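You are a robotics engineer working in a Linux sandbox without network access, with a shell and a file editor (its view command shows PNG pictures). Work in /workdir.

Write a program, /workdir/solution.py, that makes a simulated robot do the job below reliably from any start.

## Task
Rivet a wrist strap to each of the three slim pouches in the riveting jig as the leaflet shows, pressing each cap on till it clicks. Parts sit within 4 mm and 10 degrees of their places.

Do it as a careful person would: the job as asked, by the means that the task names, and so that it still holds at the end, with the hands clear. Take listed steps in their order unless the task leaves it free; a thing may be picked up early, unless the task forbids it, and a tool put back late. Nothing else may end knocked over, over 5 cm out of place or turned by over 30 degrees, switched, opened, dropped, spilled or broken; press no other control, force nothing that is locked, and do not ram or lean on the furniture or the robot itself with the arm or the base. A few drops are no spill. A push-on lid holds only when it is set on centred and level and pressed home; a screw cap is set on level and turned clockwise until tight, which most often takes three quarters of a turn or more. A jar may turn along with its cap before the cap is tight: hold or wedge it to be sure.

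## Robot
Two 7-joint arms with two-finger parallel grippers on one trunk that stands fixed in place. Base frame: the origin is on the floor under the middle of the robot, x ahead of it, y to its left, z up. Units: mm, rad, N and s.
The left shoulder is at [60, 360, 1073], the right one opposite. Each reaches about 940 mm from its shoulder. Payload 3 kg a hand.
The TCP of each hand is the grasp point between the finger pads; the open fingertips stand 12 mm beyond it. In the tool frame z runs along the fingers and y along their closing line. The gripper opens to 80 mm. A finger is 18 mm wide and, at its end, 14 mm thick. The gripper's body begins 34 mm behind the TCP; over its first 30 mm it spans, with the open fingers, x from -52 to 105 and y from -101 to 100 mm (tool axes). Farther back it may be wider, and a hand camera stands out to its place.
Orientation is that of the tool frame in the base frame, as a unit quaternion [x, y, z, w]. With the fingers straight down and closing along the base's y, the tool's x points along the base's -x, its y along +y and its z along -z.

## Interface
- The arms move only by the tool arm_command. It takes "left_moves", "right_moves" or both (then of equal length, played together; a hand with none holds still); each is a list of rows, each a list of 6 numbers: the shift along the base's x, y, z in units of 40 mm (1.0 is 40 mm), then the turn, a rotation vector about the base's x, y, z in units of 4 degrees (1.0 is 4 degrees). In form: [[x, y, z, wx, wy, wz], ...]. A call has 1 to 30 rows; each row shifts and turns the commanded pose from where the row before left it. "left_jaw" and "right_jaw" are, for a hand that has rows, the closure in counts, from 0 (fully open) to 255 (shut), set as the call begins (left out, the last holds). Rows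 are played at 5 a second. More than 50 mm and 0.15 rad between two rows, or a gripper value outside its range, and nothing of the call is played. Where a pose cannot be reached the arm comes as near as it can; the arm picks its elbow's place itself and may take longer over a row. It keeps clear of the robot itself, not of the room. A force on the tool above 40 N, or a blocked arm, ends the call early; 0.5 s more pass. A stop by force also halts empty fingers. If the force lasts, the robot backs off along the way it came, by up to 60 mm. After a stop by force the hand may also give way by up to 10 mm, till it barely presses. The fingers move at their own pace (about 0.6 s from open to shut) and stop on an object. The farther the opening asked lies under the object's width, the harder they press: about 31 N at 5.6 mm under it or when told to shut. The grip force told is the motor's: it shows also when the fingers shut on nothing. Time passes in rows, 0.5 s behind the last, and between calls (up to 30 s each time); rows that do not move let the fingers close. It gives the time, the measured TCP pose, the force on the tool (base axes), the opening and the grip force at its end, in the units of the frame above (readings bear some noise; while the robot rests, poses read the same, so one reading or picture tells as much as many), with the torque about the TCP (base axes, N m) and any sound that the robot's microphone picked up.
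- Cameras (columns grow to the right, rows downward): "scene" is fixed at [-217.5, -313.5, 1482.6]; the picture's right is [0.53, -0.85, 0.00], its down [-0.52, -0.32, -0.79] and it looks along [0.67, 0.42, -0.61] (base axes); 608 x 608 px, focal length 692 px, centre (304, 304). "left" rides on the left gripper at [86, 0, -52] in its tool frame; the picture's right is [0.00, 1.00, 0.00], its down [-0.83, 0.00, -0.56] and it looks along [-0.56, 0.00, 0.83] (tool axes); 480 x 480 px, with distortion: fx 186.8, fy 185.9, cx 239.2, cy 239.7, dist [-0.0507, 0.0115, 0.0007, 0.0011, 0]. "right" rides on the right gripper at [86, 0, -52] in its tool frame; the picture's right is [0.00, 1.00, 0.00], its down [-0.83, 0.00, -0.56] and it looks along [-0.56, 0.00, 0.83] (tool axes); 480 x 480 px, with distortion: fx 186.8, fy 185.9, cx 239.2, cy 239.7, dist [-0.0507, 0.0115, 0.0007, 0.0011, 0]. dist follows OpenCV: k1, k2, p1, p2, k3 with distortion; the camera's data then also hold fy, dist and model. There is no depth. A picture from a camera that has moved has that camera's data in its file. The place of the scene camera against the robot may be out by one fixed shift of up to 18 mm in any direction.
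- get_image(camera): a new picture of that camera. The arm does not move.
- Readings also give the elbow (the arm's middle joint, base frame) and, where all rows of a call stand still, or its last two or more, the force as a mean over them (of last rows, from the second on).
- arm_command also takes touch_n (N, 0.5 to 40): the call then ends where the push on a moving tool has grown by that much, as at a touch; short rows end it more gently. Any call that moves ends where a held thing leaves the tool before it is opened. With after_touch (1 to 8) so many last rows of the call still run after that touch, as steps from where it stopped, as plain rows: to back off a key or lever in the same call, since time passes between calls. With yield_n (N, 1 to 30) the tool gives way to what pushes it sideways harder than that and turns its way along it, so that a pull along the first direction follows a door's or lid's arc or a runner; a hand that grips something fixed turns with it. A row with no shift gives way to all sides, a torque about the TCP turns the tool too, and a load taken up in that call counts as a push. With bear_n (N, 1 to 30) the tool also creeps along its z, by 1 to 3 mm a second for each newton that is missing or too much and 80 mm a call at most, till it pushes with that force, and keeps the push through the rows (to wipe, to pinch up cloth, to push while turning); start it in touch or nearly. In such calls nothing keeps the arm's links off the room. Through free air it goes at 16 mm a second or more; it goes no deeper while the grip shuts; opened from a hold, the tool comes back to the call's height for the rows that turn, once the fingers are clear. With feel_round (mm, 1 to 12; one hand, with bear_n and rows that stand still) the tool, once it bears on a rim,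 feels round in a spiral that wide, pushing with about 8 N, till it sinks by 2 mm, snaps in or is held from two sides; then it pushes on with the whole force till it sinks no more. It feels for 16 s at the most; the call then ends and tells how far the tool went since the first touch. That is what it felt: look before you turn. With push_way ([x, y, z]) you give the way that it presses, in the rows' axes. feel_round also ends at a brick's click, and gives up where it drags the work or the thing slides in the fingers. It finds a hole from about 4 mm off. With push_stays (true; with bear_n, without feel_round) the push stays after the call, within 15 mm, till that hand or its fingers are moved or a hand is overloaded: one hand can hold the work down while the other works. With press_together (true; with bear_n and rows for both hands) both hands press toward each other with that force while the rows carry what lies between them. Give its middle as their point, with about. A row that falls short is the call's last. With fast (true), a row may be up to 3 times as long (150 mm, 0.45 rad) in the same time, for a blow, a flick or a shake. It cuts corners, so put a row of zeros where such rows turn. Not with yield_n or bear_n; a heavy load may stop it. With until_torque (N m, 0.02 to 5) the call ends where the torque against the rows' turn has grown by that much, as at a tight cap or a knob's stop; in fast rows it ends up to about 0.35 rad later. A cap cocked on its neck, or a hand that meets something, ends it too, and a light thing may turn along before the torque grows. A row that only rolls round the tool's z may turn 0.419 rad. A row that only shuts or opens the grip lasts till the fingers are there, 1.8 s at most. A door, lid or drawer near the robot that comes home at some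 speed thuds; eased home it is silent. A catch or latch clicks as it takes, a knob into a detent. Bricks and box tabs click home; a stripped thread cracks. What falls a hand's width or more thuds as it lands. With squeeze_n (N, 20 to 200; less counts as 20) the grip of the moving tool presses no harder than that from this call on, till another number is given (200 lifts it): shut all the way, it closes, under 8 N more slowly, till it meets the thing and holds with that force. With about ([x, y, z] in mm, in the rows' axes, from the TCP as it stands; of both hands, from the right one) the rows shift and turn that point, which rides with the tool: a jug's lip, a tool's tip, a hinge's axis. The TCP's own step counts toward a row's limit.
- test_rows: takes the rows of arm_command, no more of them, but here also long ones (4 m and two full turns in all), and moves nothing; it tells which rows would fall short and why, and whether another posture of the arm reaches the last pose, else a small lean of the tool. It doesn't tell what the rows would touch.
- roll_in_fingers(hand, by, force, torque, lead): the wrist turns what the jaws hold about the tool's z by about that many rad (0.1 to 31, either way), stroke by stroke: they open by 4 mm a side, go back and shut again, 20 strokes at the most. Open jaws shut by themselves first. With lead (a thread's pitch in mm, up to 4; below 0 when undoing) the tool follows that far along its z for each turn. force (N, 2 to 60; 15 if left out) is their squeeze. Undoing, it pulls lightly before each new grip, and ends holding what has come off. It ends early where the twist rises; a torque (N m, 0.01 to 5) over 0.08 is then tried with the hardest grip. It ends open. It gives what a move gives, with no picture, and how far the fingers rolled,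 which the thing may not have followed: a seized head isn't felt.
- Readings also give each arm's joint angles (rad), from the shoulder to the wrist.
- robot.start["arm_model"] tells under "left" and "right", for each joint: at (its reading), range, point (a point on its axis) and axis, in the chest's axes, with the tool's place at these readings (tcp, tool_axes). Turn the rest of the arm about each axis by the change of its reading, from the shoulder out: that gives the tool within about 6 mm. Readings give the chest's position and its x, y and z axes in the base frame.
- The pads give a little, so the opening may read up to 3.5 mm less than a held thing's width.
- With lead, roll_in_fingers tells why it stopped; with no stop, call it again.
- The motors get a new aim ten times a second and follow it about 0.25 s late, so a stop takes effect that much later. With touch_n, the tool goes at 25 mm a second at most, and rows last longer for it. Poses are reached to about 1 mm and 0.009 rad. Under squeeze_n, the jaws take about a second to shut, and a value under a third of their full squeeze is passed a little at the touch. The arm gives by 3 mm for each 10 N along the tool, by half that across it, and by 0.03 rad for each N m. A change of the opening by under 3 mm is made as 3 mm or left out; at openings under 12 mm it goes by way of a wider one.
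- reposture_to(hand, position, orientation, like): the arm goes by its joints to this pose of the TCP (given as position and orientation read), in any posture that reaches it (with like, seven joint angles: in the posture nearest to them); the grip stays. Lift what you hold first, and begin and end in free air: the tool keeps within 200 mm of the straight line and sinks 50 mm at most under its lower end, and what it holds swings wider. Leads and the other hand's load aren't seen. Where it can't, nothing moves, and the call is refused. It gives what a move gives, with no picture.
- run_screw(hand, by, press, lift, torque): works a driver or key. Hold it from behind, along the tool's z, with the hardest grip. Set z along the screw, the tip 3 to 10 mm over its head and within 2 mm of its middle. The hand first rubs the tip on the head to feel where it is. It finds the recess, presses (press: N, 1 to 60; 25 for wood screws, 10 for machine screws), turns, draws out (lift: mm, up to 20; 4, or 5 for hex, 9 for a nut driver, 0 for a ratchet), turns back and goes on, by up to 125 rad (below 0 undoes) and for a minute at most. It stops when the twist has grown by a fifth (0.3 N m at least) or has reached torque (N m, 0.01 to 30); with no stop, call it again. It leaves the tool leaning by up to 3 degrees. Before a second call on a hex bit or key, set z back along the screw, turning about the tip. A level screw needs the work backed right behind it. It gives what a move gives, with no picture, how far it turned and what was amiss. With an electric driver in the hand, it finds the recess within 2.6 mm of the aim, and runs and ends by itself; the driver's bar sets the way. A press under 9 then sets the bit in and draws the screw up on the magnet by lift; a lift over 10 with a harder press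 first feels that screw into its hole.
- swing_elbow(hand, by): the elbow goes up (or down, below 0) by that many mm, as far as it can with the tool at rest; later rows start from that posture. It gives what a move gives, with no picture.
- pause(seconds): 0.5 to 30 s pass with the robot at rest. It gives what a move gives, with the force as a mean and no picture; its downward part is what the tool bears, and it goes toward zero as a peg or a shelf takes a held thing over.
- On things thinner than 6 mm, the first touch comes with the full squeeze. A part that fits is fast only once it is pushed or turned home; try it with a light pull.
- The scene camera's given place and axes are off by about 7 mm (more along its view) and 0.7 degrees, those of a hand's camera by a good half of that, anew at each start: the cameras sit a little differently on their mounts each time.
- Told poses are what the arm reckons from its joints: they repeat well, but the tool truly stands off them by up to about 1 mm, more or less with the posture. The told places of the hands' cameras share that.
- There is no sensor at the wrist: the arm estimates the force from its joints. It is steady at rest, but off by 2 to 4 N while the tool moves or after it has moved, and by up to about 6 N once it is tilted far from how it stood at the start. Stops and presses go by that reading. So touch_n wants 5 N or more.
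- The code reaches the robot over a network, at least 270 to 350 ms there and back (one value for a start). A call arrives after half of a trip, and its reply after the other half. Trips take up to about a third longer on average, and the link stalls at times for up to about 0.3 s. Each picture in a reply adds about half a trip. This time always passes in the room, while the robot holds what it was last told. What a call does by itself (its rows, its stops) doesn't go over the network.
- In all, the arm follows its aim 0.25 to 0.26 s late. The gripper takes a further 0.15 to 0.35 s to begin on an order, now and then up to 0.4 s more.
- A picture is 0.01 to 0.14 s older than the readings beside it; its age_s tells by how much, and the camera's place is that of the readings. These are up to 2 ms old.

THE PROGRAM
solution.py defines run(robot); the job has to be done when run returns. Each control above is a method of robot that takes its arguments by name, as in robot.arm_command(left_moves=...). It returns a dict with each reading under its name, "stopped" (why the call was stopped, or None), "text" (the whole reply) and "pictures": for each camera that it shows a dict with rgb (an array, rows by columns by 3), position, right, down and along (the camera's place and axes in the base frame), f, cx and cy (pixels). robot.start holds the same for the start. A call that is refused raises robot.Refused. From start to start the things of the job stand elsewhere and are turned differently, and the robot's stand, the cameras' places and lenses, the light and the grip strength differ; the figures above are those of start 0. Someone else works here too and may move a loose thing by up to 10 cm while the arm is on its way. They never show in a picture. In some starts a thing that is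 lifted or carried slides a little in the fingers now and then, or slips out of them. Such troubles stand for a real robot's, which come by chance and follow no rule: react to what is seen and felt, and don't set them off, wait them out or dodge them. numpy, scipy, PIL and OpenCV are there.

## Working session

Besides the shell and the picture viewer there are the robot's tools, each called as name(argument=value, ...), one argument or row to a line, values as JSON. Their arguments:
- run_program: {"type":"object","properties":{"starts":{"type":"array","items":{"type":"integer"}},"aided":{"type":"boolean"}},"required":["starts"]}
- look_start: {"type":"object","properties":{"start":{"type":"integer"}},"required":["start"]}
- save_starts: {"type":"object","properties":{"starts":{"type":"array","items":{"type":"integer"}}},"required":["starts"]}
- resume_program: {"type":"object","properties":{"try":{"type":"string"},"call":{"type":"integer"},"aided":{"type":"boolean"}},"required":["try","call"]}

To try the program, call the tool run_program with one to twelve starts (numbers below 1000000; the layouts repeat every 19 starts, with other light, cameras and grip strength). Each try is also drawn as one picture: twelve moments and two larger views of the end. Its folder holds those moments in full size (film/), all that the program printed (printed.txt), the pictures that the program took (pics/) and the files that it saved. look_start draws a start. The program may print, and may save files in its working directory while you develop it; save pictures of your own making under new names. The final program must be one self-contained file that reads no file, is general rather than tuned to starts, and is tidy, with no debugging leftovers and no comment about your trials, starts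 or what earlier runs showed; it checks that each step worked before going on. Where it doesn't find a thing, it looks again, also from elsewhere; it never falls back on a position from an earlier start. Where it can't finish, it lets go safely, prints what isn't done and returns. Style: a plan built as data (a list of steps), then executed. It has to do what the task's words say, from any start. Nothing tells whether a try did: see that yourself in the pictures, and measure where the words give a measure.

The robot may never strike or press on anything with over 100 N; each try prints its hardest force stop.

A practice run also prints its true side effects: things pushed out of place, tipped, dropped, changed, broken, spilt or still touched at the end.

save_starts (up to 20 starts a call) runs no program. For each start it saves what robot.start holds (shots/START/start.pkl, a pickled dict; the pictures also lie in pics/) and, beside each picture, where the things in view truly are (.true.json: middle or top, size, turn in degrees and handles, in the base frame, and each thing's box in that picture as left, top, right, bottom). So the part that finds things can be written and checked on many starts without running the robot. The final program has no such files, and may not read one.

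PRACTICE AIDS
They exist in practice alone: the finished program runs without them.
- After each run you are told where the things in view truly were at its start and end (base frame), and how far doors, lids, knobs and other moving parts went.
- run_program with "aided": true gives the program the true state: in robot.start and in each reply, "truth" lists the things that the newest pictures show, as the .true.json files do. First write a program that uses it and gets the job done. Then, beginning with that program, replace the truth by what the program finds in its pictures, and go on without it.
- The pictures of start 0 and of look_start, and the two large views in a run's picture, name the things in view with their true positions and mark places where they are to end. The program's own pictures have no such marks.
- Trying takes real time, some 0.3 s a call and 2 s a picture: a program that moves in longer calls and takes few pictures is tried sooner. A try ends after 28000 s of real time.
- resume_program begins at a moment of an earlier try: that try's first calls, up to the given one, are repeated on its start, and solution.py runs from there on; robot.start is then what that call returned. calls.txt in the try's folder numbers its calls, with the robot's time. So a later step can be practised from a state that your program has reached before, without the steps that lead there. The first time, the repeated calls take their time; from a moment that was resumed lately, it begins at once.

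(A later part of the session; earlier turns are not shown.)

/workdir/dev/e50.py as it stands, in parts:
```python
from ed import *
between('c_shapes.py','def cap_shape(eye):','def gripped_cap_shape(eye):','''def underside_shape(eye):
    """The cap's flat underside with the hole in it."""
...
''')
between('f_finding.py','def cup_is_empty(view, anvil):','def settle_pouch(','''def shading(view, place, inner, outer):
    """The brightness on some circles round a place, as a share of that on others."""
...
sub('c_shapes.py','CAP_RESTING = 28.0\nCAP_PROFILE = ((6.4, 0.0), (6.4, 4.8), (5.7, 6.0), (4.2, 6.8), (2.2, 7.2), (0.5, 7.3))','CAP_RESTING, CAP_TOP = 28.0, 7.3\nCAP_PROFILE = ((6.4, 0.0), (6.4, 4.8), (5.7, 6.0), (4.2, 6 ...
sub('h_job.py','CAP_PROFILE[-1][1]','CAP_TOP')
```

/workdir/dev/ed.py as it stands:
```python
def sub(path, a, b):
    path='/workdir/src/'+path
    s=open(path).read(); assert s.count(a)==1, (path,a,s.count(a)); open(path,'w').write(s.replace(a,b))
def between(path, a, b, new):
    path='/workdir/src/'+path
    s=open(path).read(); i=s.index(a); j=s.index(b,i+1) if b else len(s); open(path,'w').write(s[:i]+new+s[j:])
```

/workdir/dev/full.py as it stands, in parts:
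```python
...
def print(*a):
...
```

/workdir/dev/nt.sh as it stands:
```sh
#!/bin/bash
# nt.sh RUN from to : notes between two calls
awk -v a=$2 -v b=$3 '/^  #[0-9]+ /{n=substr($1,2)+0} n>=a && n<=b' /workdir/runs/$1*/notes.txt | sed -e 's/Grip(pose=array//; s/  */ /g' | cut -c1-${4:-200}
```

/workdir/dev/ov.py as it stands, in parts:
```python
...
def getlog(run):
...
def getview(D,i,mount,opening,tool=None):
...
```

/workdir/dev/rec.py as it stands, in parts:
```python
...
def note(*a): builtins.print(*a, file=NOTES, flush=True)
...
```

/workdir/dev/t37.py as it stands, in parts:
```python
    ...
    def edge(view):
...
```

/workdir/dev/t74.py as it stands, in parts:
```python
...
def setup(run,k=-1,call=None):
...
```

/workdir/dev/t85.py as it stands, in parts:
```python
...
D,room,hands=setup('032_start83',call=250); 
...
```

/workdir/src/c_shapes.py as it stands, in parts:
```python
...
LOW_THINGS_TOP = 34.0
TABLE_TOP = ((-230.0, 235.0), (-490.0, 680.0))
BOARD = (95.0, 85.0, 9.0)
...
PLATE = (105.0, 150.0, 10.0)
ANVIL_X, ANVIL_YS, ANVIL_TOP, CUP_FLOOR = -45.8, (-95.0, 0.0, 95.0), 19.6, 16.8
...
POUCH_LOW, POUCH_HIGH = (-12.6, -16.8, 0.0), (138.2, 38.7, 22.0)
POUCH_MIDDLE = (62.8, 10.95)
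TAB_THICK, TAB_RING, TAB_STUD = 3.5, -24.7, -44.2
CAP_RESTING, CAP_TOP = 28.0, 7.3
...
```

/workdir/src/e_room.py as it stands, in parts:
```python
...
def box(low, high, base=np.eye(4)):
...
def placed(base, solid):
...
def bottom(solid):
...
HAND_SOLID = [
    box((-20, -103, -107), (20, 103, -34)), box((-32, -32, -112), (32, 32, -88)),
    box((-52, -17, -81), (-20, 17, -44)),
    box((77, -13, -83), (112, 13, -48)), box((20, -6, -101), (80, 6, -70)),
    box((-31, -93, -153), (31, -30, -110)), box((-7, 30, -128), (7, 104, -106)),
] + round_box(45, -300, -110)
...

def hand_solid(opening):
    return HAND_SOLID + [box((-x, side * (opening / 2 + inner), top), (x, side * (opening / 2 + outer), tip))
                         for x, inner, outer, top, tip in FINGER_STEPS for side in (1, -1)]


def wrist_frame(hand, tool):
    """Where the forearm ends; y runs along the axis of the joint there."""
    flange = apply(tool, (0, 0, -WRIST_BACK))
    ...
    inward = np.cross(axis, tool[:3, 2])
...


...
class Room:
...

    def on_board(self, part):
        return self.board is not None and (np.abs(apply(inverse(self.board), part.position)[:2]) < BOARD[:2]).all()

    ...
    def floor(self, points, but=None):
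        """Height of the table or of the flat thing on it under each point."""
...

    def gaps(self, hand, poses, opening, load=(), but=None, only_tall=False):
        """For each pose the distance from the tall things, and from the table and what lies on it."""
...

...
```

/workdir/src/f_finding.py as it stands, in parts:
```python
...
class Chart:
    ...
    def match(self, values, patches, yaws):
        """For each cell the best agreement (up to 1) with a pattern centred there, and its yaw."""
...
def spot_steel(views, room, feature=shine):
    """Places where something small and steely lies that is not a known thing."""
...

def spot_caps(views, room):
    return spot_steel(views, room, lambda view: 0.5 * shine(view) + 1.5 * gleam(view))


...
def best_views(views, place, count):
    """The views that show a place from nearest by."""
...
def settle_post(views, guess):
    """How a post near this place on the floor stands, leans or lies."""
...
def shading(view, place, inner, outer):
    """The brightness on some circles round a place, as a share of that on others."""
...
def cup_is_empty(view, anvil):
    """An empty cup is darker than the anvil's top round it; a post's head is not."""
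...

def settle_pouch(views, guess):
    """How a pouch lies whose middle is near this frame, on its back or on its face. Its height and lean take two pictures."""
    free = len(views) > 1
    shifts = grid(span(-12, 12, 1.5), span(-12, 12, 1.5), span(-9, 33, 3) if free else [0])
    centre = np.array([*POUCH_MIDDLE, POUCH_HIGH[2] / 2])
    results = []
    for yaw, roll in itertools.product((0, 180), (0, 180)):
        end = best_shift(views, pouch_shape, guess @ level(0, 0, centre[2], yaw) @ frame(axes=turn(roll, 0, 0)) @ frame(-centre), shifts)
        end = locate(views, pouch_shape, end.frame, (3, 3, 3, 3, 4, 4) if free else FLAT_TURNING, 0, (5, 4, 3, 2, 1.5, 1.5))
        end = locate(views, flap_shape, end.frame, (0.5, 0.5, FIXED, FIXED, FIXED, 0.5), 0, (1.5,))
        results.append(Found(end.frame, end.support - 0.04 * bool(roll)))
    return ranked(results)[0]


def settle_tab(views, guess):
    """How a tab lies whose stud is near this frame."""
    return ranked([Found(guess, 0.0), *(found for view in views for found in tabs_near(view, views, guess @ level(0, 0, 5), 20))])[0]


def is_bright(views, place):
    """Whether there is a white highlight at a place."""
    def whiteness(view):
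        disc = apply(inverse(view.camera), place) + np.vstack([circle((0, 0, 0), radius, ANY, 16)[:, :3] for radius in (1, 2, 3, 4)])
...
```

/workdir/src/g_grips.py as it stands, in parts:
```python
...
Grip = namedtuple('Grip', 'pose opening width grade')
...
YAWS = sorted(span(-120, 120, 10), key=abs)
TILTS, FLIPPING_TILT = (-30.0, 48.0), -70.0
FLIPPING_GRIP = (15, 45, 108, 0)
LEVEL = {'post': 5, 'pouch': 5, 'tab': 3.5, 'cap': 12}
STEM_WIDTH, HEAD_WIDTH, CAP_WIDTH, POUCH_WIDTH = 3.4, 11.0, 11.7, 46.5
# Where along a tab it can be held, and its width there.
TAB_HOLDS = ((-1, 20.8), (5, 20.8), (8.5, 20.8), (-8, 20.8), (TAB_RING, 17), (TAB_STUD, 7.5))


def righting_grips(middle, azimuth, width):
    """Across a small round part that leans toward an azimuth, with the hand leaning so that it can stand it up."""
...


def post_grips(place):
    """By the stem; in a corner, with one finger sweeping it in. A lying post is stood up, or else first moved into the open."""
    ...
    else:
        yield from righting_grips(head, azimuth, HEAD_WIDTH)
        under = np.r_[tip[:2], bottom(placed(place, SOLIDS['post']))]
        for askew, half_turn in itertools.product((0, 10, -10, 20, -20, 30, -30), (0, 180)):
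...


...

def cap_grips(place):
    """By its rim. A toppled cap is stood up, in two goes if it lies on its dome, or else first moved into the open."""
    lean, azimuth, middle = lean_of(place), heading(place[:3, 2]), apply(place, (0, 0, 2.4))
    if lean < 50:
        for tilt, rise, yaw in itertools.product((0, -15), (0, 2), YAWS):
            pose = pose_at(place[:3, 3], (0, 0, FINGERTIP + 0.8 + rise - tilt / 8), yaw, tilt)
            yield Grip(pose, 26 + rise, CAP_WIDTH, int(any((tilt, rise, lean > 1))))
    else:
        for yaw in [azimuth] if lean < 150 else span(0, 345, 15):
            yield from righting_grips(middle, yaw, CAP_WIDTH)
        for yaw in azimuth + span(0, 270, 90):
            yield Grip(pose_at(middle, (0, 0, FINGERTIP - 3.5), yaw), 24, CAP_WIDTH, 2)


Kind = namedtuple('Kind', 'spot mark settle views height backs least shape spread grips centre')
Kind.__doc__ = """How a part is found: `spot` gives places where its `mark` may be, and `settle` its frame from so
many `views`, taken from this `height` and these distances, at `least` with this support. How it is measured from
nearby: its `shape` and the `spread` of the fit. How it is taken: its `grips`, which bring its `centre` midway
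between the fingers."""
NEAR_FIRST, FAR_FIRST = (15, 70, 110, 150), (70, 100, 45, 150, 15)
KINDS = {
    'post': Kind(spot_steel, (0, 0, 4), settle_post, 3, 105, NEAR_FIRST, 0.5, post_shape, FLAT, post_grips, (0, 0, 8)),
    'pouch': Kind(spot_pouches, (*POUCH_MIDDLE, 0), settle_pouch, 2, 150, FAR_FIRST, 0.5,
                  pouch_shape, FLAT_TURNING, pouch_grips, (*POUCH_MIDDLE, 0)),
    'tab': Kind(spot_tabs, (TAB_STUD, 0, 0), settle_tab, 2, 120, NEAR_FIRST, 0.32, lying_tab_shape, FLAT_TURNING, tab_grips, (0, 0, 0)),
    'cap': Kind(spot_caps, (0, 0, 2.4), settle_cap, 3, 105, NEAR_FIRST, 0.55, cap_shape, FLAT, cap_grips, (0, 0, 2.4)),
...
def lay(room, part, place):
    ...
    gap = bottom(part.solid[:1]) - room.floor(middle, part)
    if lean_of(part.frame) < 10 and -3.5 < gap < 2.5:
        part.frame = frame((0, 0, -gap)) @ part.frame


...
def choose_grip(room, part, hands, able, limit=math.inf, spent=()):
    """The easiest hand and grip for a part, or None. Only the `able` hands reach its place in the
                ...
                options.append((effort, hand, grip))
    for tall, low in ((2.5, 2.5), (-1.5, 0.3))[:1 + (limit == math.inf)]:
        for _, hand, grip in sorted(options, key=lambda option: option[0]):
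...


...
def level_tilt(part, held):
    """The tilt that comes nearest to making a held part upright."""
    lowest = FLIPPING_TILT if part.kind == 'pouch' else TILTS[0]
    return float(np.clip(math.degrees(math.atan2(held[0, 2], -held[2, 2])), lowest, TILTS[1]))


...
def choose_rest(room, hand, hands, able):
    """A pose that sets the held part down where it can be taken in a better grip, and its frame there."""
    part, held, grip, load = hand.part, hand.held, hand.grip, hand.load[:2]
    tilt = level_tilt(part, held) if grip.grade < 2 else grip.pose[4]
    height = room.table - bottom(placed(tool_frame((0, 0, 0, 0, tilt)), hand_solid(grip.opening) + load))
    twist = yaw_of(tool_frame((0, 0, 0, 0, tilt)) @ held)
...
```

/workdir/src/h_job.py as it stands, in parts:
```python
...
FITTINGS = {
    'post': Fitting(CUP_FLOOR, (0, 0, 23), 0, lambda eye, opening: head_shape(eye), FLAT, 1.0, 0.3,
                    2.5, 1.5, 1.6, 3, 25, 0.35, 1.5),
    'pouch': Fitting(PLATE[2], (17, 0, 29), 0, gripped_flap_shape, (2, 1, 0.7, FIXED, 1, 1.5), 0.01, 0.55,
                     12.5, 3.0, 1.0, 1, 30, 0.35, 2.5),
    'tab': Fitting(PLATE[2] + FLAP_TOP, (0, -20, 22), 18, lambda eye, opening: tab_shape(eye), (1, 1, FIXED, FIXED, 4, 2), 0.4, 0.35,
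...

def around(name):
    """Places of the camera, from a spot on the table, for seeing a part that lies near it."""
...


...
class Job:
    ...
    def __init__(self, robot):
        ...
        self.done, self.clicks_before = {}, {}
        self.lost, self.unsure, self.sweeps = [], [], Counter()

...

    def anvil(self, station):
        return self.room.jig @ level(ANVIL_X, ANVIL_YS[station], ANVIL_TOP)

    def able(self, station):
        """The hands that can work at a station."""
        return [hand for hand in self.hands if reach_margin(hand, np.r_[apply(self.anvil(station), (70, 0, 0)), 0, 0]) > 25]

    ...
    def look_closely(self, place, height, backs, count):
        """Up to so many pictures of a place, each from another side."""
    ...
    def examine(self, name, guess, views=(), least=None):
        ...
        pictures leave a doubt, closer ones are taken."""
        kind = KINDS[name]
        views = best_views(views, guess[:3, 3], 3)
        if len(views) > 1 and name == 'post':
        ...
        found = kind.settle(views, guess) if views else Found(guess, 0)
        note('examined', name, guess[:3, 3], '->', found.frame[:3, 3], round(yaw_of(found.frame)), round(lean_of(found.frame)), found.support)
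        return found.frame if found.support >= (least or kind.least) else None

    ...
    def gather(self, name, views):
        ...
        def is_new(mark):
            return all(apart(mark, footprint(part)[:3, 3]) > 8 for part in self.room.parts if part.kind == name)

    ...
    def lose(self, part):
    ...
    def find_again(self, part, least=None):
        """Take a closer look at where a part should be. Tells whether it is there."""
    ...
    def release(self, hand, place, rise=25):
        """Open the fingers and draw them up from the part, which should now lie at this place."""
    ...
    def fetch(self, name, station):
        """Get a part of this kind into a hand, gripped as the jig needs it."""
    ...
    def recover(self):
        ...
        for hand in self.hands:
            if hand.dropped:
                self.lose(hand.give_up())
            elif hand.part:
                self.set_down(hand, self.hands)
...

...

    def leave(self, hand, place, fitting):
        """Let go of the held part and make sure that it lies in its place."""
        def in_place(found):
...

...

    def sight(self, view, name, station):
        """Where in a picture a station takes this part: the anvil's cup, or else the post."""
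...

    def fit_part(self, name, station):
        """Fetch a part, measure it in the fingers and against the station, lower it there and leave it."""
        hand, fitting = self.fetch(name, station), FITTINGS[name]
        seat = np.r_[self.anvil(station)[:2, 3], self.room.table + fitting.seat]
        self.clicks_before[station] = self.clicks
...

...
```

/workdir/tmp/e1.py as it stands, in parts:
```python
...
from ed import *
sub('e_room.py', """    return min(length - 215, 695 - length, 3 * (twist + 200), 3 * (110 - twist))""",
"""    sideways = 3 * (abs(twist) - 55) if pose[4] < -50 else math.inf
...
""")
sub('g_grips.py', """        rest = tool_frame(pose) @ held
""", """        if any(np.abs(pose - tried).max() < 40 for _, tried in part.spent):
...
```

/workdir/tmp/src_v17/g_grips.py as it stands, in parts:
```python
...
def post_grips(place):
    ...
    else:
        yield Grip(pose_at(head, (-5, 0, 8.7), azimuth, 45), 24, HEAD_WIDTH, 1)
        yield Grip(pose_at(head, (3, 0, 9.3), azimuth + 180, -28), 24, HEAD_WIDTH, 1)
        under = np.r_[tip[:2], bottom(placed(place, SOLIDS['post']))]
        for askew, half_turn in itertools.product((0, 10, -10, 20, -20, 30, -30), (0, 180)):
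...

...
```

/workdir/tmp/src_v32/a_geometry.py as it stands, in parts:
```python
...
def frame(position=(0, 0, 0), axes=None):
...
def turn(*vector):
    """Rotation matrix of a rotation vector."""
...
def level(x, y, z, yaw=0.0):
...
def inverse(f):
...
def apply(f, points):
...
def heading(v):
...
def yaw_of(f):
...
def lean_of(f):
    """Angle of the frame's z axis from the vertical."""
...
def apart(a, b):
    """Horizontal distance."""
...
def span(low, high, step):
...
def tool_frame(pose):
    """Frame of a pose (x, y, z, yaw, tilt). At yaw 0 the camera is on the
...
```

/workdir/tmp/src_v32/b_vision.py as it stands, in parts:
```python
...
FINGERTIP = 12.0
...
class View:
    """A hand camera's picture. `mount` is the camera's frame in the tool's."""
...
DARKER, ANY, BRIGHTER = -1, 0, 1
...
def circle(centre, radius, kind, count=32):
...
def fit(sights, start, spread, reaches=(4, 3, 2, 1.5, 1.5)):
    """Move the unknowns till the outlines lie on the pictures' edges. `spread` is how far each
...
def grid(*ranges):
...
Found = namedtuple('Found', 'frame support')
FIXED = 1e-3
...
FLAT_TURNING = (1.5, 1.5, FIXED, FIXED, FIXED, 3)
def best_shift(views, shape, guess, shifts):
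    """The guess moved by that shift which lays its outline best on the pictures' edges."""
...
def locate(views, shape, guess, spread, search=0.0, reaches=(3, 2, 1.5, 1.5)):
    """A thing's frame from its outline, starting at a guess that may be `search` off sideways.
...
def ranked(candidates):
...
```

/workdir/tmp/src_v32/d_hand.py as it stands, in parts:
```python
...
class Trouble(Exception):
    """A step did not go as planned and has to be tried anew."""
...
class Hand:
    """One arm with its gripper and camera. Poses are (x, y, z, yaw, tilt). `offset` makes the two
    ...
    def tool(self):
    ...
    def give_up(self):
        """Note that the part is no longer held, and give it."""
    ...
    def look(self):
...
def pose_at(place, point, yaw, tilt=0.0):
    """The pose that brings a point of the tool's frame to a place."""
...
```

```bash
cd /workdir/dev && cat > e51.py <<'E'
from ed import *
sub('c_shapes.py','TABLE_TOP = ((-230.0, 235.0)','TABLE_TOP = ((-220.0, 235.0)')
between('e_room.py','def hand_solid(opening):','def wrist_frame(','''def finger_solid(opening):
    return [box((-x, side * (opening / 2 + inner), top), (x, side * (opening / 2 + outer), tip))
            for x, inner, outer, top, tip in FINGER_STEPS for side in (1, -1)]


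def hand_solid(opening):
    return HAND_SOLID + finger_solid(opening)


''')
sub('g_grips.py','TILTS, FLIPPING_TILT = (-30.0, 48.0), -70.0\n',"LEAST_TILT, MOST_TILT = {'post': -30, 'pouch': -70, 'tab': -30, 'cap': -46}, 48\n")
sub('g_grips.py','''    lowest = FLIPPING_TILT if part.kind == 'pouch' else TILTS[0]
    return float(np.clip(math.degrees(math.atan2(held[0, 2], -held[2, 2])), lowest, TILTS[1]))''','''    return float(np.clip(math.degrees(math.atan2(held[0, 2], -held[2, 2])), LEAST_TILT[part.kind], MOST_TILT))''')
between('g_grips.py','def righting_grips(','def post_grips(','')
sub('g_grips.py','        yield from righting_grips(head, azimuth, HEAD_WIDTH)\n','''        yield Grip(pose_at(head, (-5, 0, 8.7), azimuth, 45), 24, HEAD_WIDTH, 1)
        yield Grip(pose_at(head, (3, 0, 9.3), azimuth + 180, -28), 24, HEAD_WIDTH, 1)
''')
between('g_grips.py','def cap_grips(place):','Kind = namedtuple','''def cap_grips(place):
    """By its rim. A toppled cap gets a quarter turn, twice if it lies on its dome, or is first moved into the open."""
    lean, azimuth, middle = lean_of(place), heading(place[:3, 2]), apply(place, (0, 0, 2.4))
    if lean < 50:
        for along, tilt, rise, yaw in itertools.product((0, -4, 4), (0, -15), (0, 2), YAWS):
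            pose = pose_at(place[:3, 3], (along, 0, FINGERTIP + 0.8 + rise - tilt / 8), yaw, tilt)
            yield Grip(pose, 26 + rise, CAP_WIDTH, int(any((along, tilt, rise, lean > 1))))
    elif lean < 135:
        yield Grip(pose_at(middle, (-2, 0, 10), azimuth, 45), 24, CAP_WIDTH, 1)
        yield Grip(pose_at(middle, (3, 0, 9.3), azimuth + 180, -28), 24, CAP_WIDTH, 1)
        for quarter, width in enumerate((CAP_WIDTH, CAP_TOP - 1) * 2):
            yield Grip(pose_at(middle, (0, 0, FINGERTIP - 4), azimuth + 90 * quarter), 24, width, 2)
    else:
        for yaw in span(-165, 180, 15):
            yield Grip(pose_at(middle, (-1, 0, 11), yaw, 45), 24, CAP_WIDTH, 1)
            yield Grip(pose_at(middle, (0, 0, FINGERTIP - 3.5), yaw), 24, CAP_WIDTH, 2)


''')
sub('g_grips.py','''    """A pose that sets the held part down where it can be taken in a better grip, and its frame there."""''','''    """A pose that sets the held part down where it can be taken in a better grip, and its frame there.
    To give a cap a quarter turn, the camera has to dip past the table's edge."""''')
sub('g_grips.py','''    height = room.table - bottom(placed(tool_frame((0, 0, 0, 0, tilt)), hand_solid(grip.opening) + load))''','''    lowest = (finger_solid if part.kind == 'cap' else hand_solid)(grip.opening) + load
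    height = room.table - bottom(placed(tool_frame((0, 0, 0, 0, tilt)), lowest))''')
sub('g_grips.py','for tall, low in ((2.5, 2.5), (-1.5, 0.3))[:1 + (limit == math.inf)]:','for tall, low in ((2.5, 0.3 if spent else 2.5), (-1.5, 0.3))[:1 + (limit == math.inf)]:')
sub('g_grips.py','''    if lean_of(part.frame) < 10 and -3.5 < gap < 2.5:''','''    if lean_of(part.frame) < 10 and (-1.5 if part.kind == 'cap' else -3.5) < gap < 2.5:''')
sub('g_grips.py','TAB_HOLDS = ((-1, 20.8), (5, 20.8), (8.5, 20.8), (-8, 20.8), (TAB_RING, 17), (TAB_STUD, 7.5))','TAB_HOLDS = ((-1, 20.8), (5, 20.8), (8.5, 20.8), (-8, 20.8), (TAB_RING, 17), (-20, 17), (-29, 17), (-32, 17), (TAB_STUD, 7.5), (-49, 7.5))')
sub('h_job.py','[:3, 3]) > 8 for part','[:3, 3]) > 11 for part')
E
python e51.py; cat t85.py | head -30; cat t48.py | head -20
```

```text
from t74 import *
D,room,hands=setup('032_start83',call=250); 
p=[p for p in room.parts if p.kind=='tab' and p.state!='fitted'][0]; p.state='loose'
p.frame=level(474.98,-59.7,750.63,-1)
print(apply(inverse(room.jig),p.position))
for h in hands:
  for g in list(tab_grips(p.frame))[14:]:
    g=g._replace(pose=wound(h,g.pose))
    t,l=room.gaps(h,[g.pose,raised(g.pose,3)],g.opening,(),p)
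    S=placed(tool_frame(raised(g.pose,3)),hand_solid(g.opening))
    worst=min((float(separation(m[None,None],hf[None],[t])[0]),i,k) for i,(m,hf) in enumerate(S) for k,t in enumerate(room.things(p)))
    print(h.name,apply(inverse(p.frame),g.pose[:3]).round(),g.pose[3].round(),g.opening,t.round(),l.round(1),round(reach_margin(h,g.pose)),np.round(worst,1),apply(inverse(room.jig),room.things(p)[worst[2]][0][:3,3]).round())
k=[i for i,f in enumerate(D['fits']) if f['shape']=='lying_tab_shape' and 250<f['views'][0][0]<275 and f['support']>0.55]
ims=[]
for i,m,o in D['fits'][k[-1]]['views']:
    ims.append(crop(getview(D,i,m,o).rgb,(90,30,390,330),2,1.3))
sheet(ims,2,'a.png')
from ov import *
D=getlog(sys.argv[1]); a,b=int(sys.argv[2]),int(sys.argv[3]); w=sys.argv[4]
last=None
for i in [0]+list(range(a,b)):
    n,kw,r=D['log'][i]
    o=[(tuple(int(c) for c in t['centre']),int(t['yaw']),t.get('tilt')) for t in r.get('truth') or [] if w in t['name'] and 'size' in t]
    if o!=last: print(i,n,r.get('heard',''),o)
    last=o
```

```bash
cd /workdir && for s in "83 250 300" "86 234 300" "89 291 340"; do set -- $s; echo "-- $1"; dev/nt.sh 032_start$1 $2 $3 150 | grep "examined tab\|^grip\|^slide\|^\[" | head -6; done; cd dev; cat > t95.py <<'E'
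from t74 import *
for run,call,fr in (('032_start83',250,level(474.98,-59.7,750.63,-1)),):
    D,room,hands=setup(run,call=call)
    p=[p for p in room.parts if p.kind=='tab' and p.state=='held'][0]; p.state='loose'; p.frame=fr
    print(apply(inverse(room.jig),p.position))
    c=choose_grip(room,p,hands,hands); print(c and (c[0].name,apply(inverse(p.frame),c[1].pose[:3]).round(),c[1]))
E
python t95.py
```

```text
-- 83
examined tab [430.82 -58.82 751.39] -> [474.98 -59.7 750.58] -1 2 0.6157590945638476
slide tab [474.98 -59.7 750.63] (array([474.98, -59.7 , 766.13, 89.11, 0. ]), array([15. , -0.23, 0. , 0. , 0. ]))
examined tab [445.78 -59.24 750.63] -> [481.79 -59.11 750.34] -1 2 0.5846022995983289
slide tab [481.79 -59.11 750.63] (array([474.8 , -63.01, 766.13, -0.84, 0. ]), array([-13.1 , -7.31, 0. , 0. , 0. ]))
examined tab [424.5 -65.77 750.63] -> [479.14 -60.79 750.52] -1 2 0.631118755476519
slide tab [479.14 -60.79 750.63] (array([475.64, -62.73, 766.13, -1.14, 0. ]), array([-13.14, -7.24, 0. , 0. , 0. ]))
-- 86
examined tab [494.53 19.54 751.19] -> [538.37 15.43 750.83] -5 1 0.715233831764859
grip tab [538.37 15.43 750.63] left ([537.38, 15.53, 763.23, -5.18, 0. ]), opening=31.8, width=20.8, grade=0)
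[256] INJECTED tab [519.0, 145.0, 817.0] [([500.0, 138.0, 753.0], 178.0, 1)]
[257] lay a strap tab over the middle post: the tab slipped out of the fingers
examined tab [478.23 138.65 751.38] -> [522.74 136.72 750.15] -3 1 0.5948294930691274
grip cap [ 651.91 -164.12 759.63] right ([ 651.91, -164.12, 772.43, 10. , 0. ]), opening=26, width=11.7, grade=1)
-- 89
examined tab [431.34 -58.67 750.53] -> [475.75 -58.94 749.77] 0 1 0.5880283063224858
slide tab [475.75 -58.94 750.11] (array([475.75, -58.94, 765.61, 89.71, 0. ]), array([15. , -0.08, 0. , 0. , 0. ]))
examined tab [446.55 -58.79 750.11] -> [478.16 -58.83 749.63] 0 2 0.5782977234315221
slide tab [478.16 -58.83 750.11] (array([471.22, -62.82, 765.61, -0.11, 0. ]), array([-13. , -7.47, 0. , 0. , 0. ]))
examined tab [420.96 -66.22 750.11] -> [475.54 -60.51 749.3 ] -1 2 0.6523865949235137
slide tab [475.54 -60.51 750.11] (array([475.54, -60.51, 765.61, 89.26, 0. ]), array([15. , -0.19, 0. , 0. , 0. ]))
[ -41.15 -124.54   10.  ]
('right', array([-29.,   0.,  13.]), Grip(pose=array([445.98, -59.19, 763.23,  -1.  ,   0.  ]), opening=28, width=17, grade=1))
```

```bash
cd /workdir/dev; cat > t96.py <<'E'
from t74 import *
for run in ['029_start100','029_start102','029_start105','029_start107','029_start110','029_start111','032_start91','032_start81','032_start88','032_start76']:
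    D=getlog(run); out=[]
    for f in D['fits']:
        if f['shape']=='<lambda>' and f['spread'][0]==0.6 and f['views'][0][2]>17:
            i,m,o=f['views'][0]; v=getview(D,i,m,o,f['tools'][0]); R=[r for r in D['rooms'] if r['call']<=i][-1]
            place=level(*f['frame'][:2,3],R['jig'][2,3]+PLATE[2],yaw_of(R['jig']))
            g=locate([v],pouch_shape,place,FLAT_TURNING)
            out.append(f"{i}:{g.support:.2f}/{apart(g.frame[:3,3],place[:3,3]):.1f}/{yaw_of(inverse(place)@g.frame):.0f}")
    print(run[-3:],*out); del D
E
python t96.py; python t48.py 032_start91 200 330 pouch | cut -c1-150 | tail -12
```

```text
100 263:0.52/0.4/-1 277:0.53/0.7/0 291:0.50/0.4/1
102 159:0.51/0.4/-0 173:0.56/0.7/-0 187:0.58/0.3/-0
105 214:0.55/0.2/1 229:0.49/0.5/0 243:0.45/0.5/1
107 152:0.56/0.8/1 166:0.50/0.4/0 181:0.55/0.7/1
110 232:0.58/0.9/1 247:0.61/0.4/0 261:0.57/0.2/-0
111 182:0.57/0.6/0 196:0.57/0.8/1 211:0.60/0.2/1
t91 390:0.51/1.2/1 405:0.32/0.4/1
t81 597:0.54/0.4/1 627:0.40/1.2/0 662:0.45/0.6/-1 697:0.44/1.2/-1 749:0.49/0.4/-1 784:0.42/1.0/-1 819:0.44/1.1/-1
t88 407:0.59/0.8/1 447:0.48/0.3/0 461:0.58/0.9/1 562:0.61/0.6/-1
t76 431:0.54/0.6/-0 457:0.58/0.3/1
205 arm_command  [((482, 270, 761), 180, 0), ((483, 175, 761), 180, 0), ((473, 367, 751), 180, 0)]
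213 arm_command  [((482, 270, 761), 180, 0), ((483, 175, 761), 180, 0), ((474, 366, 751), -180, 0)]
214 arm_command  [((482, 270, 761), 180, 0), ((483, 175, 761), 180, 0), ((473, 366, 791), -180, 0)]
215 arm_command  [((482, 270, 761), 180, 0), ((483, 175, 761), 180, 0), ((480, 289, 791), -180, 1)]
216 arm_command  [((482, 270, 761), 180, 0), ((483, 175, 761), 180, 0), ((485, 229, 774), -177, 16)]
217 arm_command  [((483, 272, 761), 179, 0), ((482, 168, 767), 174, 15), ((485, 225, 774), 180, 14)]
232 arm_command  [((483, 273, 761), -179, 1), ((482, 167, 767), 173, 17), ((485, 229, 772), -175, 13)]
233 arm_command  [((483, 273, 761), -180, 0), ((482, 167, 767), 173, 17), ((485, 229, 773), -176, 15)]
276 arm_command  [((483, 273, 761), -180, 0), ((482, 167, 767), 173, 17), ((486, 229, 772), -176, 15)]
277 arm_command  [((483, 273, 761), -180, 0), ((482, 167, 767), 173, 17), ((486, 229, 773), -176, 16)]
324 arm_command  [((483, 273, 761), -179, 1), ((483, 167, 767), 174, 19), ((486, 229, 772), -175, 15)]
325 arm_command  [((483, 273, 761), -180, 0), ((483, 167, 767), 174, 18), ((486, 228, 772), -175, 14)]
```

```bash
cd /workdir/dev; python t48.py 032_start92 50 130 post | cut -c1-150 | tail -5; cd ..; dev/nt.sh 032_start92 40 140 150 | grep "examined\|^grip\|^slide\|^\[\|^==\|^height" | head -20
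```

```text
71 arm_command  [((481, -8, 787), 50, 0), ((626, -167, 747), 106, 0), ((555, -170, 747), 74, 0)]
72 arm_command  [((421, 309, 788), 49, 0), ((626, -167, 747), 106, 0), ((555, -170, 747), 74, 0)]
73 get_image  [((421, 309, 787), 49, 0), ((626, -167, 747), 106, 0), ((555, -170, 747), 74, 0)]
74 arm_command  [((420, 310, 764), 46, 2), ((626, -167, 747), 106, 0), ((555, -170, 747), 74, 0)]
75 arm_command  [((420, 310, 764), 46, 0), ((626, -167, 747), 106, 0), ((555, -170, 747), 74, 0)]
== set a post into the left anvil (call 48)
grip post [553.83 -27.46 740.09] left ([553.83, -32.46, 756.09, -90. , 0. ]), opening=20, width=3.4, grade=0)
[58] INJECTED post [476.0, 24.0, 797.0] [([482.0, -7.0, 756.0], 50.0, 0)]
[59] set a post into the left anvil: the post slipped out of the fingers
== set a post into the left anvil (call 59)
grip post [481.8 -7.36 749.09] left ([486.8 , -7.36, 765.09, 0. , 0. ]), opening=20, width=3.4, grade=0)
[75] set a post into the left anvil: the post slipped out of the fingers
== set a post into the left anvil (call 75)
examined post [556.9 667.15 762.09] -> [562.48 669.72 764.32] 140 36 0.17953755081169986
examined post [549.35 686.63 762.09] -> [553.63 682.88 768.25] -90 109 0.40884678121046164
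examined post [486.47 639.98 762.09] -> [478.4 643.24 769.25] -165 109 0.299810369335273
examined post [586.73 737.72 740.09] -> [585.09 736.41 744.23] -60 39 0.21391868422342397
examined post [447.91 461.38 762.09] -> [453.46 460.28 766.01] -120 42 0.20396087128315465
examined post [536.23 533.6 762.09] -> [532.73 536.29 762.09] 0 0 0.20998992333347508
examined post [497.21 541. 762.09] -> [496.57 543.94 764.33] -180 41 0.20659336207042955
```

```bash
cd /workdir/dev; cat > t97.py <<'E'
from t74 import *
def views_of(D,a,b):
    out=[]
    for i in range(a,b):
        n,kw,r=D['log'][i]
        if n=='get_image':
            R=[r for r in D['rooms'] if r['call']>=min(i,48)][0]; k=0 if kw['camera']=='left' else 1
            R=D['rooms'][6]; pose,mount,offset,bias=R['hands'][k]
            fake=type('R',(),{'start':D['log'][0][2]})(); h=Hand(fake,kw['camera'])
            p=r['pictures'][kw['camera']]; v=View(p,mount,r[kw['camera']+'_gripper_width']); v.tool[:3,3]+=offset-h.setback*np.array(p['along']); v.index=i
            out.append(v)
    return out
if __name__=='__main__':
  for run,a,b in [('032_start92',75,86)]+[(f'029_start{s}',None,None) for s in (100,101,102,103,105,106,107,108,109,110,111)]:
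    D=getlog(run); jig=D['rooms'][6]['jig']
    if a is None:
        f=[f for f in D['fits'] if f['shape']=='board_shape'][0]; a=f['views'][0][0]; b=f['views'][-1][0]+1
    vs=views_of(D,a,b); o=[]
    for y in ANVIL_YS:
        cup=jig@level(ANVIL_X,y,ANVIL_TOP); bv=best_views(vs,cup[:3,3],3)
        s=settle_post(bv,cup@level(0,0,CUP_FLOOR-ANVIL_TOP)) if bv else Found(cup,0)
        o.append(f"{np.round([shading(v,cup,(3.2,4,4.8),(7.5,8.8)) for v in bv],2)} {s.support:.2f}/{lean_of(s.frame):.0f}")
    print(run[-3:],*o); del D
E
python t97.py
```

```text
Traceback (most recent call last):
  File "/workdir/dev/t97.py", line 18, in <module>
    vs=views_of(D,a,b); o=[]
  File "/workdir/dev/t97.py", line 10, in views_of
    p=r['pictures'][kw['camera']]; v=View(p,mount,r[kw['camera']+'_gripper_width']); v.tool[:3,3]+=offset-h.setback*np.array(p['along']); v.index=i
                                                  ~^^^^^^^^^^^^^^^^^^^^^^^^^^^^^^^
KeyError: 'left_gripper_width'
```

```bash
cd /workdir/dev; sed -i "s/r\[kw\['camera'\]+'_gripper_width'\]/[e[2][kw['camera']+'_gripper_width'] for e in D['log'][:i] if kw['camera']+'_gripper_width' in e[2]][-1]/" t97.py; python t97.py
```

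```text
t92 [0.76 0.69] 0.58/109 [0.84 0.72 0.68] 0.54/0 [1.15 1.21 1.33] 0.79/0
100 [0.74 0.7 ] 0.65/109 [0.73 0.73] 0.53/109 [0.72] 0.68/109
101 [0.71 0.64] 0.66/109 [0.67] 0.67/40 [0.64] 0.61/109
102 [0.71 0.62] 0.69/109 [0.68 0.64] 0.54/109 [0.65] 0.62/109
103 [0.65 0.7 ] 0.63/109 [0.71 0.76] 0.52/109 [0.62] 0.62/109
105 [0.67 0.62] 0.61/109 [0.69 0.69] 0.58/109 [0.62] 0.65/109
106 [0.76 0.6 ] 0.67/109 [0.71 0.72] 0.56/109 [0.65] 0.74/109
107 [0.76 0.68] 0.65/109 [0.77 0.75] 0.54/109 [0.7] 0.66/109
108 [0.75 0.7 ] 0.66/109 [0.74 0.71] 0.50/0 [0.66] 0.69/109
109 [0.77 0.71] 0.68/109 [0.73 0.72] 0.52/0 [0.69] 0.74/109
110 [0.72 0.67] 0.67/109 [0.64 0.66] 0.51/109 [0.64] 0.70/109
111 [0.73 0.63] 0.64/109 [0.69 0.66] 0.50/109 [0.68] 0.66/37
```

```bash
cd /workdir/dev && cat > e52.py <<'E'
from ed import *
sub('e_room.py','''    def gaps(self, hand, poses''','''    def floors_near(self, place):
        """A place, and beside it one on each other floor that is close by."""
        disc = place[:3, 3] + np.vstack([circle((0, 0, 0), radius, ANY, 24)[:, :3] for radius in (4, 8)])
        heights = self.floor(disc)
        return [place] + [level(*disc[heights == z, :2].mean(0), z) for z in np.unique(heights) if abs(z - place[2, 3]) > 3]

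    def gaps(self, hand, poses''')
sub('e_room.py','''    def on_board(self, part):''','''    def anvil(self, station):
        return self.jig @ level(ANVIL_X, ANVIL_YS[station], ANVIL_TOP)

    def on_board(self, part):''')
sub('h_job.py','''    def anvil(self, station):
        return self.room.jig @ level(ANVIL_X, ANVIL_YS[station], ANVIL_TOP)

''','')
p='/workdir/src/h_job.py'; s=open(p).read(); open(p,'w').write(s.replace('self.anvil(','self.room.anvil('))
sub('f_finding.py','''def spot_caps(views, room):''','''def spot_posts(views, room):
    """Also in the anvils, where one may have fallen."""
    anvils = [room.anvil(station) for station in range(len(ANVIL_YS))]
    filled = [anvil for anvil in anvils if {cup_is_empty(view, anvil) for view in best_views(views, anvil[:3, 3], 3)} == {False}]
    return [Found(anvil @ level(0, 0, CUP_FLOOR - ANVIL_TOP), 1.0) for anvil in filled] + spot_steel(views, room)


def spot_caps(views, room):''')
sub('g_grips.py',"Kind(spot_steel,","Kind(spot_posts,")
between('h_job.py','''        kind = KINDS[name]
        views = best_views(views, guess[:3, 3], 3)''',"        note('examined'",'''        def settle(these):
            starts = self.room.floors_near(guess) if name == 'post' and len(these) > 1 else [guess]
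            return ranked(kind.settle(these, start) for start in starts)[0] if these else Found(guess, 0)

        kind, views = KINDS[name], best_views(views, guess[:3, 3], 3)
        if len(views) > 1 and name == 'post':
            found = settle(views)
            if found.support > 0.6 and lean_of(found.frame) < 1:
                return found.frame
        closer = self.look_closely(guess[:3, 3], kind.height, kind.backs, kind.views)
        found = settle(closer + views[:2] * (len(closer) == 1))
''')
between('h_job.py','    def leave(self, hand, place, fitting):','    def sight(self','''    def confirm(self, part, place):
        """Take a closer look at a part that should lie at this place in the jig."""
        part.state = 'loose'
        if not (self.find_again(part, FITTINGS[part.kind].seen) and in_place(part.kind, part.frame, place)):
            raise Trouble(f'the {part.kind} does not lie in its place')
        part.state = 'fitted'
        return part

    def leave(self, hand, place, fitting):
        """Let go of the held part and make sure that it lies in its place."""
        part = self.release(hand, place, fitting.rise)
        found = locate([hand.look()], KINDS[part.kind].shape, place, KINDS[part.kind].spread)
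        part.state = 'fitted'
        return part if found.support >= fitting.seen and in_place(part.kind, found.frame, place) else self.confirm(part, place)

''')
sub('h_job.py','''def around(name):''','''def in_place(name, found, place):
    square = name in ('post', 'cap') or abs(yaw_of(inverse(place) @ found)) < 6
    return square and lean_of(found) < 8 and apart(found[:3, 3], place[:3, 3]) < FITTINGS[name].play


def around(name):''')
sub('h_job.py','''        hand, fitting = self.fetch(name, station), FITTINGS[name]
''','''        if name == 'tab' and 'pouch' in self.fallen:
            pouch = self.done.pop(('pouch', station))
            self.done['pouch', station] = self.confirm(pouch, pouch.frame)
        hand, fitting = self.fetch(name, station), FITTINGS[name]
''')
sub('h_job.py','''"""Fetch a part, measure it in the fingers and against the station, lower it there and leave it."""''','''"""Fetch a part, measure it in the fingers and against the station, lower it there and leave it.
        A pouch that has fallen may have knocked another one off its post."""''')
sub('h_job.py','''            if hand.dropped:
                self.lose(hand.give_up())''','''            if hand.dropped:
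                self.fallen.add(hand.part.kind)
                self.lose(hand.give_up())''')
sub('h_job.py','self.lost, self.unsure, self.sweeps = [], [], Counter()','self.lost, self.unsure, self.fallen, self.sweeps = [], [], set(), Counter()')
E
python e52.py; cat > ex.py <<'E'
from ov import *
import re
def exams(run,kind,a=0,b=9999):
    d=sorted(glob.glob(f'/workdir/runs/{run}*'))[0]; D=getlog(run); last=None
    for l in open(d+'/notes.txt'):
        m=re.match(r'  fit(\d+) ',l)
        if m: last=int(m[1])
        m=re.match(r'examined '+kind+r' \[(.*?)\] -> \[(.*?)\] (\S+) (\S+) (\S+)',l)
        if m and last is not None:
            f=D['fits'][last]; i=f['views'][-1][0]; last=None
            if not a<=i<=b: continue
            views=[getview(D,j,mt,o,t) for (j,mt,o),t in zip(f['views'],f['tools'])]
            g=np.array(m[1].split(),float)
            ts=[t for j,_,_ in f['views'] for t in D['log'][j][2].get('truth') or [] if kind in t['name'] and 'size' in t]
            t=min(ts,key=lambda t:apart(t['centre'],g),default=None)
            yield dict(D=D,call=i,views=views,guess=g,yaw=float(m[3]),lean=float(m[4]),sup=float(m[5]),truth=t)
E
cat > t98.py <<'E'
from ex import *
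import time
C=np.array([*POUCH_MIDDLE,11])
for run,a,b in (('032_start76',195,330),('032_start91',218,330),('032_start81',198,420)):
    for e in exams(run,'pouch',a,b):
        t=e['truth']; t0=time.time()
        f=settle_pouch(e['views'],level(*e['guess'],e['yaw']))
        print(run[-2:],e['call'],e['guess'].round(),t and (t['centre'],t['yaw'],t['tilt']),apply(f.frame,C).round(),round(yaw_of(f.frame)),round(lean_of(f.frame)),round(f.support,2),round(time.time()-t0,1))
E
python t98.py
```

```text
76 259 [451. 425. 740.] ([450.0, 428.0, 757.0], -178.0, 23) [446. 425. 759.] -178 5 0.42 1.0
76 293 [448. 427. 740.] ([450.0, 428.0, 757.0], -178.0, 23) [450. 429. 740.] 3 8 0.43 1.0
76 307 [448. 427. 740.] ([450.0, 428.0, 757.0], -178.0, 23) [450. 429. 740.] 3 7 0.43 1.0
91 230 [483. 163. 740.] ([482.0, 168.0, 767.0], 174.0, 15) [482. 167. 767.] -6 14 0.77 1.0
91 244 [483. 163. 740.] ([482.0, 167.0, 767.0], 173.0, 17) [483. 167. 772.] 174 10 0.42 1.0
91 288 [483. 163. 740.] ([482.0, 167.0, 767.0], 173.0, 17) [485. 169. 775.] 175 10 0.41 1.0
81 213 [485. 217. 740.] ([485.0, 218.0, 766.0], -179.0, 6) [485. 218. 766.] 1 6 0.89 0.9
81 227 [463. 325. 740.] ([466.0, 325.0, 751.0], 179.0, 0) [466. 325. 753.] -1 1 0.94 0.9
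81 248 [592. 452. 740.] ([515.0, 448.0, 751.0], -174.0, 0) [582. 454. 754.] 6 2 0.36 0.9
81 260 [515. 448. 740.] ([515.0, 448.0, 751.0], -174.0, 0) [515. 448. 753.] 6 2 0.97 1.0
81 282 [465. 277. 740.] ([466.0, 279.0, 757.0], -179.0, 22) [466. 278. 743.] 1 4 0.42 1.0
81 286 [569. 538. 740.] ([559.0, 586.0, 751.0], -74.0, 0) [569. 549. 750.] -73 177 0.34 0.9
81 290 [542. 625. 740.] ([559.0, 586.0, 751.0], -74.0, 0) [549. 618. 750.] 106 2 0.36 0.9
81 304 [465. 277. 740.] ([466.0, 279.0, 757.0], -179.0, 22) [466. 277. 746.] 1 2 0.47 0.9
81 308 [544. 625. 740.] ([559.0, 586.0, 751.0], -74.0, 0) [549. 617. 751.] 107 179 0.3 0.9
81 312 [569. 535. 740.] ([559.0, 586.0, 751.0], -74.0, 0) [575. 527. 754.] -74 171 0.3 0.9
81 346 [465. 280. 740.] ([466.0, 279.0, 757.0], -179.0, 22) [466. 277. 743.] 1 3 0.42 0.9
81 350 [569. 540. 740.] ([559.0, 586.0, 751.0], -74.0, 0) [569. 549. 751.] -73 2 0.36 0.9
81 354 [544. 630. 740.] ([559.0, 586.0, 751.0], -74.0, 0) [550. 618. 751.] 106 1 0.33 0.9
81 368 [465. 277. 740.] ([466.0, 279.0, 757.0], -179.0, 22) [466. 277. 744.] 1 3 0.41 0.9
81 372 [544. 625. 740.] ([559.0, 586.0, 751.0], -74.0, 0) [549. 617. 751.] 106 2 0.33 0.9
81 376 [569. 535. 740.] ([559.0, 586.0, 751.0], -74.0, 0) [575. 527. 752.] -75 4 0.33 0.9
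```

```bash
cd /workdir/dev && cat > e53.py <<'E'
from ed import *
sub('f_finding.py','''    for yaw, roll in itertools.product((0, 180), (0, 180)):
        end =''','''    for roll, yaw in itertools.product((0, 180, 18, -18, 162, -162, 36, -36) if free else (0, 180), (0, 180)):
        if roll % 180 and ranked(results)[0].support > 0.7:
            break
        end =''')
sub('f_finding.py','0.04 * bool(roll)','0.04 * (abs(roll) > 90)')
sub('f_finding.py','on its back or on its face. Its height','on its back or on its face, flat or aslant.\n    Its height')
E
python e53.py; python t98.py | cut -c1-150
```

```text
76 259 [451. 425. 740.] ([450.0, 428.0, 757.0], -178.0, 23) [450. 428. 758.] 2 22 0.82 2.0
76 293 [448. 427. 740.] ([450.0, 428.0, 757.0], -178.0, 23) [450. 429. 760.] 3 23 0.86 1.7
76 307 [448. 427. 740.] ([450.0, 428.0, 757.0], -178.0, 23) [450. 430. 763.] 4 24 0.75 1.7
91 230 [483. 163. 740.] ([482.0, 168.0, 767.0], 174.0, 15) [482. 167. 767.] -6 14 0.77 1.0
91 244 [483. 163. 740.] ([482.0, 167.0, 767.0], 173.0, 17) [482. 167. 767.] -6 17 0.8 2.1
91 288 [483. 163. 740.] ([482.0, 167.0, 767.0], 173.0, 17) [482. 167. 766.] -6 19 0.68 3.7
81 213 [485. 217. 740.] ([485.0, 218.0, 766.0], -179.0, 6) [485. 218. 766.] 1 6 0.89 0.9
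81 227 [463. 325. 740.] ([466.0, 325.0, 751.0], 179.0, 0) [466. 325. 753.] -1 1 0.94 0.9
81 248 [592. 452. 740.] ([515.0, 448.0, 751.0], -174.0, 0) [582. 454. 754.] 6 2 0.36 3.5
81 260 [515. 448. 740.] ([515.0, 448.0, 751.0], -174.0, 0) [515. 448. 753.] 6 2 0.97 1.0
81 282 [465. 277. 740.] ([466.0, 279.0, 757.0], -179.0, 22) [469. 277. 766.] 1 20 0.51 3.8
81 286 [569. 538. 740.] ([559.0, 586.0, 751.0], -74.0, 0) [568. 552. 763.] -74 22 0.43 3.6
81 290 [542. 625. 740.] ([559.0, 586.0, 751.0], -74.0, 0) [549. 614. 735.] 107 20 0.41 3.6
81 304 [465. 277. 740.] ([466.0, 279.0, 757.0], -179.0, 22) [469. 277. 766.] 1 20 0.53 3.5
81 308 [544. 625. 740.] ([559.0, 586.0, 751.0], -74.0, 0) [549. 615. 734.] 107 19 0.43 3.5
81 312 [569. 535. 740.] ([559.0, 586.0, 751.0], -74.0, 0) [568. 548. 762.] -74 22 0.42 3.5
81 346 [465. 280. 740.] ([466.0, 279.0, 757.0], -179.0, 22) [466. 279. 757.] 1 22 0.91 1.6
81 350 [569. 540. 740.] ([559.0, 586.0, 751.0], -74.0, 0) [568. 556. 781.] -73 162 0.44 3.9
81 354 [544. 630. 740.] ([559.0, 586.0, 751.0], -74.0, 0) [548. 624. 762.] 106 164 0.41 3.7
81 368 [465. 277. 740.] ([466.0, 279.0, 757.0], -179.0, 22) [469. 277. 766.] 1 20 0.5 3.9
81 372 [544. 625. 740.] ([559.0, 586.0, 751.0], -74.0, 0) [549. 615. 736.] 107 17 0.43 3.9
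81 376 [569. 535. 740.] ([559.0, 586.0, 751.0], -74.0, 0) [564. 550. 775.] -74 162 0.44 3.6
```

```bash
cd /workdir/dev && cat > e54.py <<'E'
from ed import *
between('f_finding.py','def settle_pouch(views, guess):','def settle_tab(','''def settle_pouch(views, guess):
    """How a pouch lies whose middle is near this frame: on its back or its face, flat or aslant.
    Its height and lean take two pictures."""
    def settle(start, reach):
        shifts = grid(span(-reach, reach, 1.5), span(-reach, reach, 1.5), span(-12, 2.75 * reach, 3) if free else [0])
        start = best_shift(views, pouch_shape, start, shifts).frame
        whole = locate(views, pouch_shape, start, (3, 3, 3, 3, 4, 4) if free else FLAT_TURNING, 0, (5, 4, 3, 2, 1.5, 1.5))
        flap = locate(views, flap_shape, whole.frame, (0.5, 0.5, FIXED, FIXED, FIXED, 0.5), 0, (1.5,))
        return Found(flap.frame, flap.support - 0.04 * (lean_of(flap.frame) > 90))

    free, centre, results = len(views) > 1, np.array([*POUCH_MIDDLE, POUCH_HIGH[2] / 2]), []
    for rolls in ((0, 180), (20, -20), (160, -160), (38, -38))[:4 if free else 1]:
        results += [settle(guess @ level(0, 0, centre[2], yaw) @ frame(axes=turn(roll, 0, 0)) @ frame(-centre), 12)
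                    for roll in rolls for yaw in (0, 180)]
        if ranked(results)[0].support < 0.7:
            results.append(settle(ranked(results)[0].frame, 6))
        if ranked(results)[0].support >= 0.7:
            break
    return ranked(results)[0]


''')
E
python e54.py; python t98.py | cut -c1-150 | awk '$(NF-1)>0.45'
```

```text
76 259 [451. 425. 740.] ([450.0, 428.0, 757.0], -178.0, 23) [450. 428. 758.] 2 22 0.84 2.6
76 293 [448. 427. 740.] ([450.0, 428.0, 757.0], -178.0, 23) [450. 429. 760.] 3 23 0.85 2.5
76 307 [448. 427. 740.] ([450.0, 428.0, 757.0], -178.0, 23) [450. 430. 762.] 4 24 0.75 2.4
91 230 [483. 163. 740.] ([482.0, 168.0, 767.0], 174.0, 15) [482. 167. 767.] -6 14 0.77 1.2
91 244 [483. 163. 740.] ([482.0, 167.0, 767.0], 173.0, 17) [482. 167. 767.] -6 17 0.81 2.4
91 288 [483. 163. 740.] ([482.0, 167.0, 767.0], 173.0, 17) [482. 167. 767.] -6 17 0.81 2.3
81 213 [485. 217. 740.] ([485.0, 218.0, 766.0], -179.0, 6) [485. 218. 766.] 1 6 0.89 1.3
81 227 [463. 325. 740.] ([466.0, 325.0, 751.0], 179.0, 0) [466. 325. 753.] -1 1 0.94 1.2
81 260 [515. 448. 740.] ([515.0, 448.0, 751.0], -174.0, 0) [515. 448. 753.] 6 2 0.97 1.0
81 282 [465. 277. 740.] ([466.0, 279.0, 757.0], -179.0, 22) [466. 278. 764.] 1 21 0.58 4.4
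81 304 [465. 277. 740.] ([466.0, 279.0, 757.0], -179.0, 22) [469. 277. 766.] 1 20 0.56 4.2
81 312 [569. 535. 740.] ([559.0, 586.0, 751.0], -74.0, 0) [567. 541. 786.] -74 40 0.5 4.2
81 346 [465. 280. 740.] ([466.0, 279.0, 757.0], -179.0, 22) [466. 279. 757.] 1 22 0.92 2.3
81 350 [569. 540. 740.] ([559.0, 586.0, 751.0], -74.0, 0) [567. 551. 770.] -74 153 0.49 5.9
81 368 [465. 277. 740.] ([466.0, 279.0, 757.0], -179.0, 22) [466. 278. 764.] 1 22 0.59 4.5
81 376 [569. 535. 740.] ([559.0, 586.0, 751.0], -74.0, 0) [570. 549. 781.] -78 42 0.48 4.3
```

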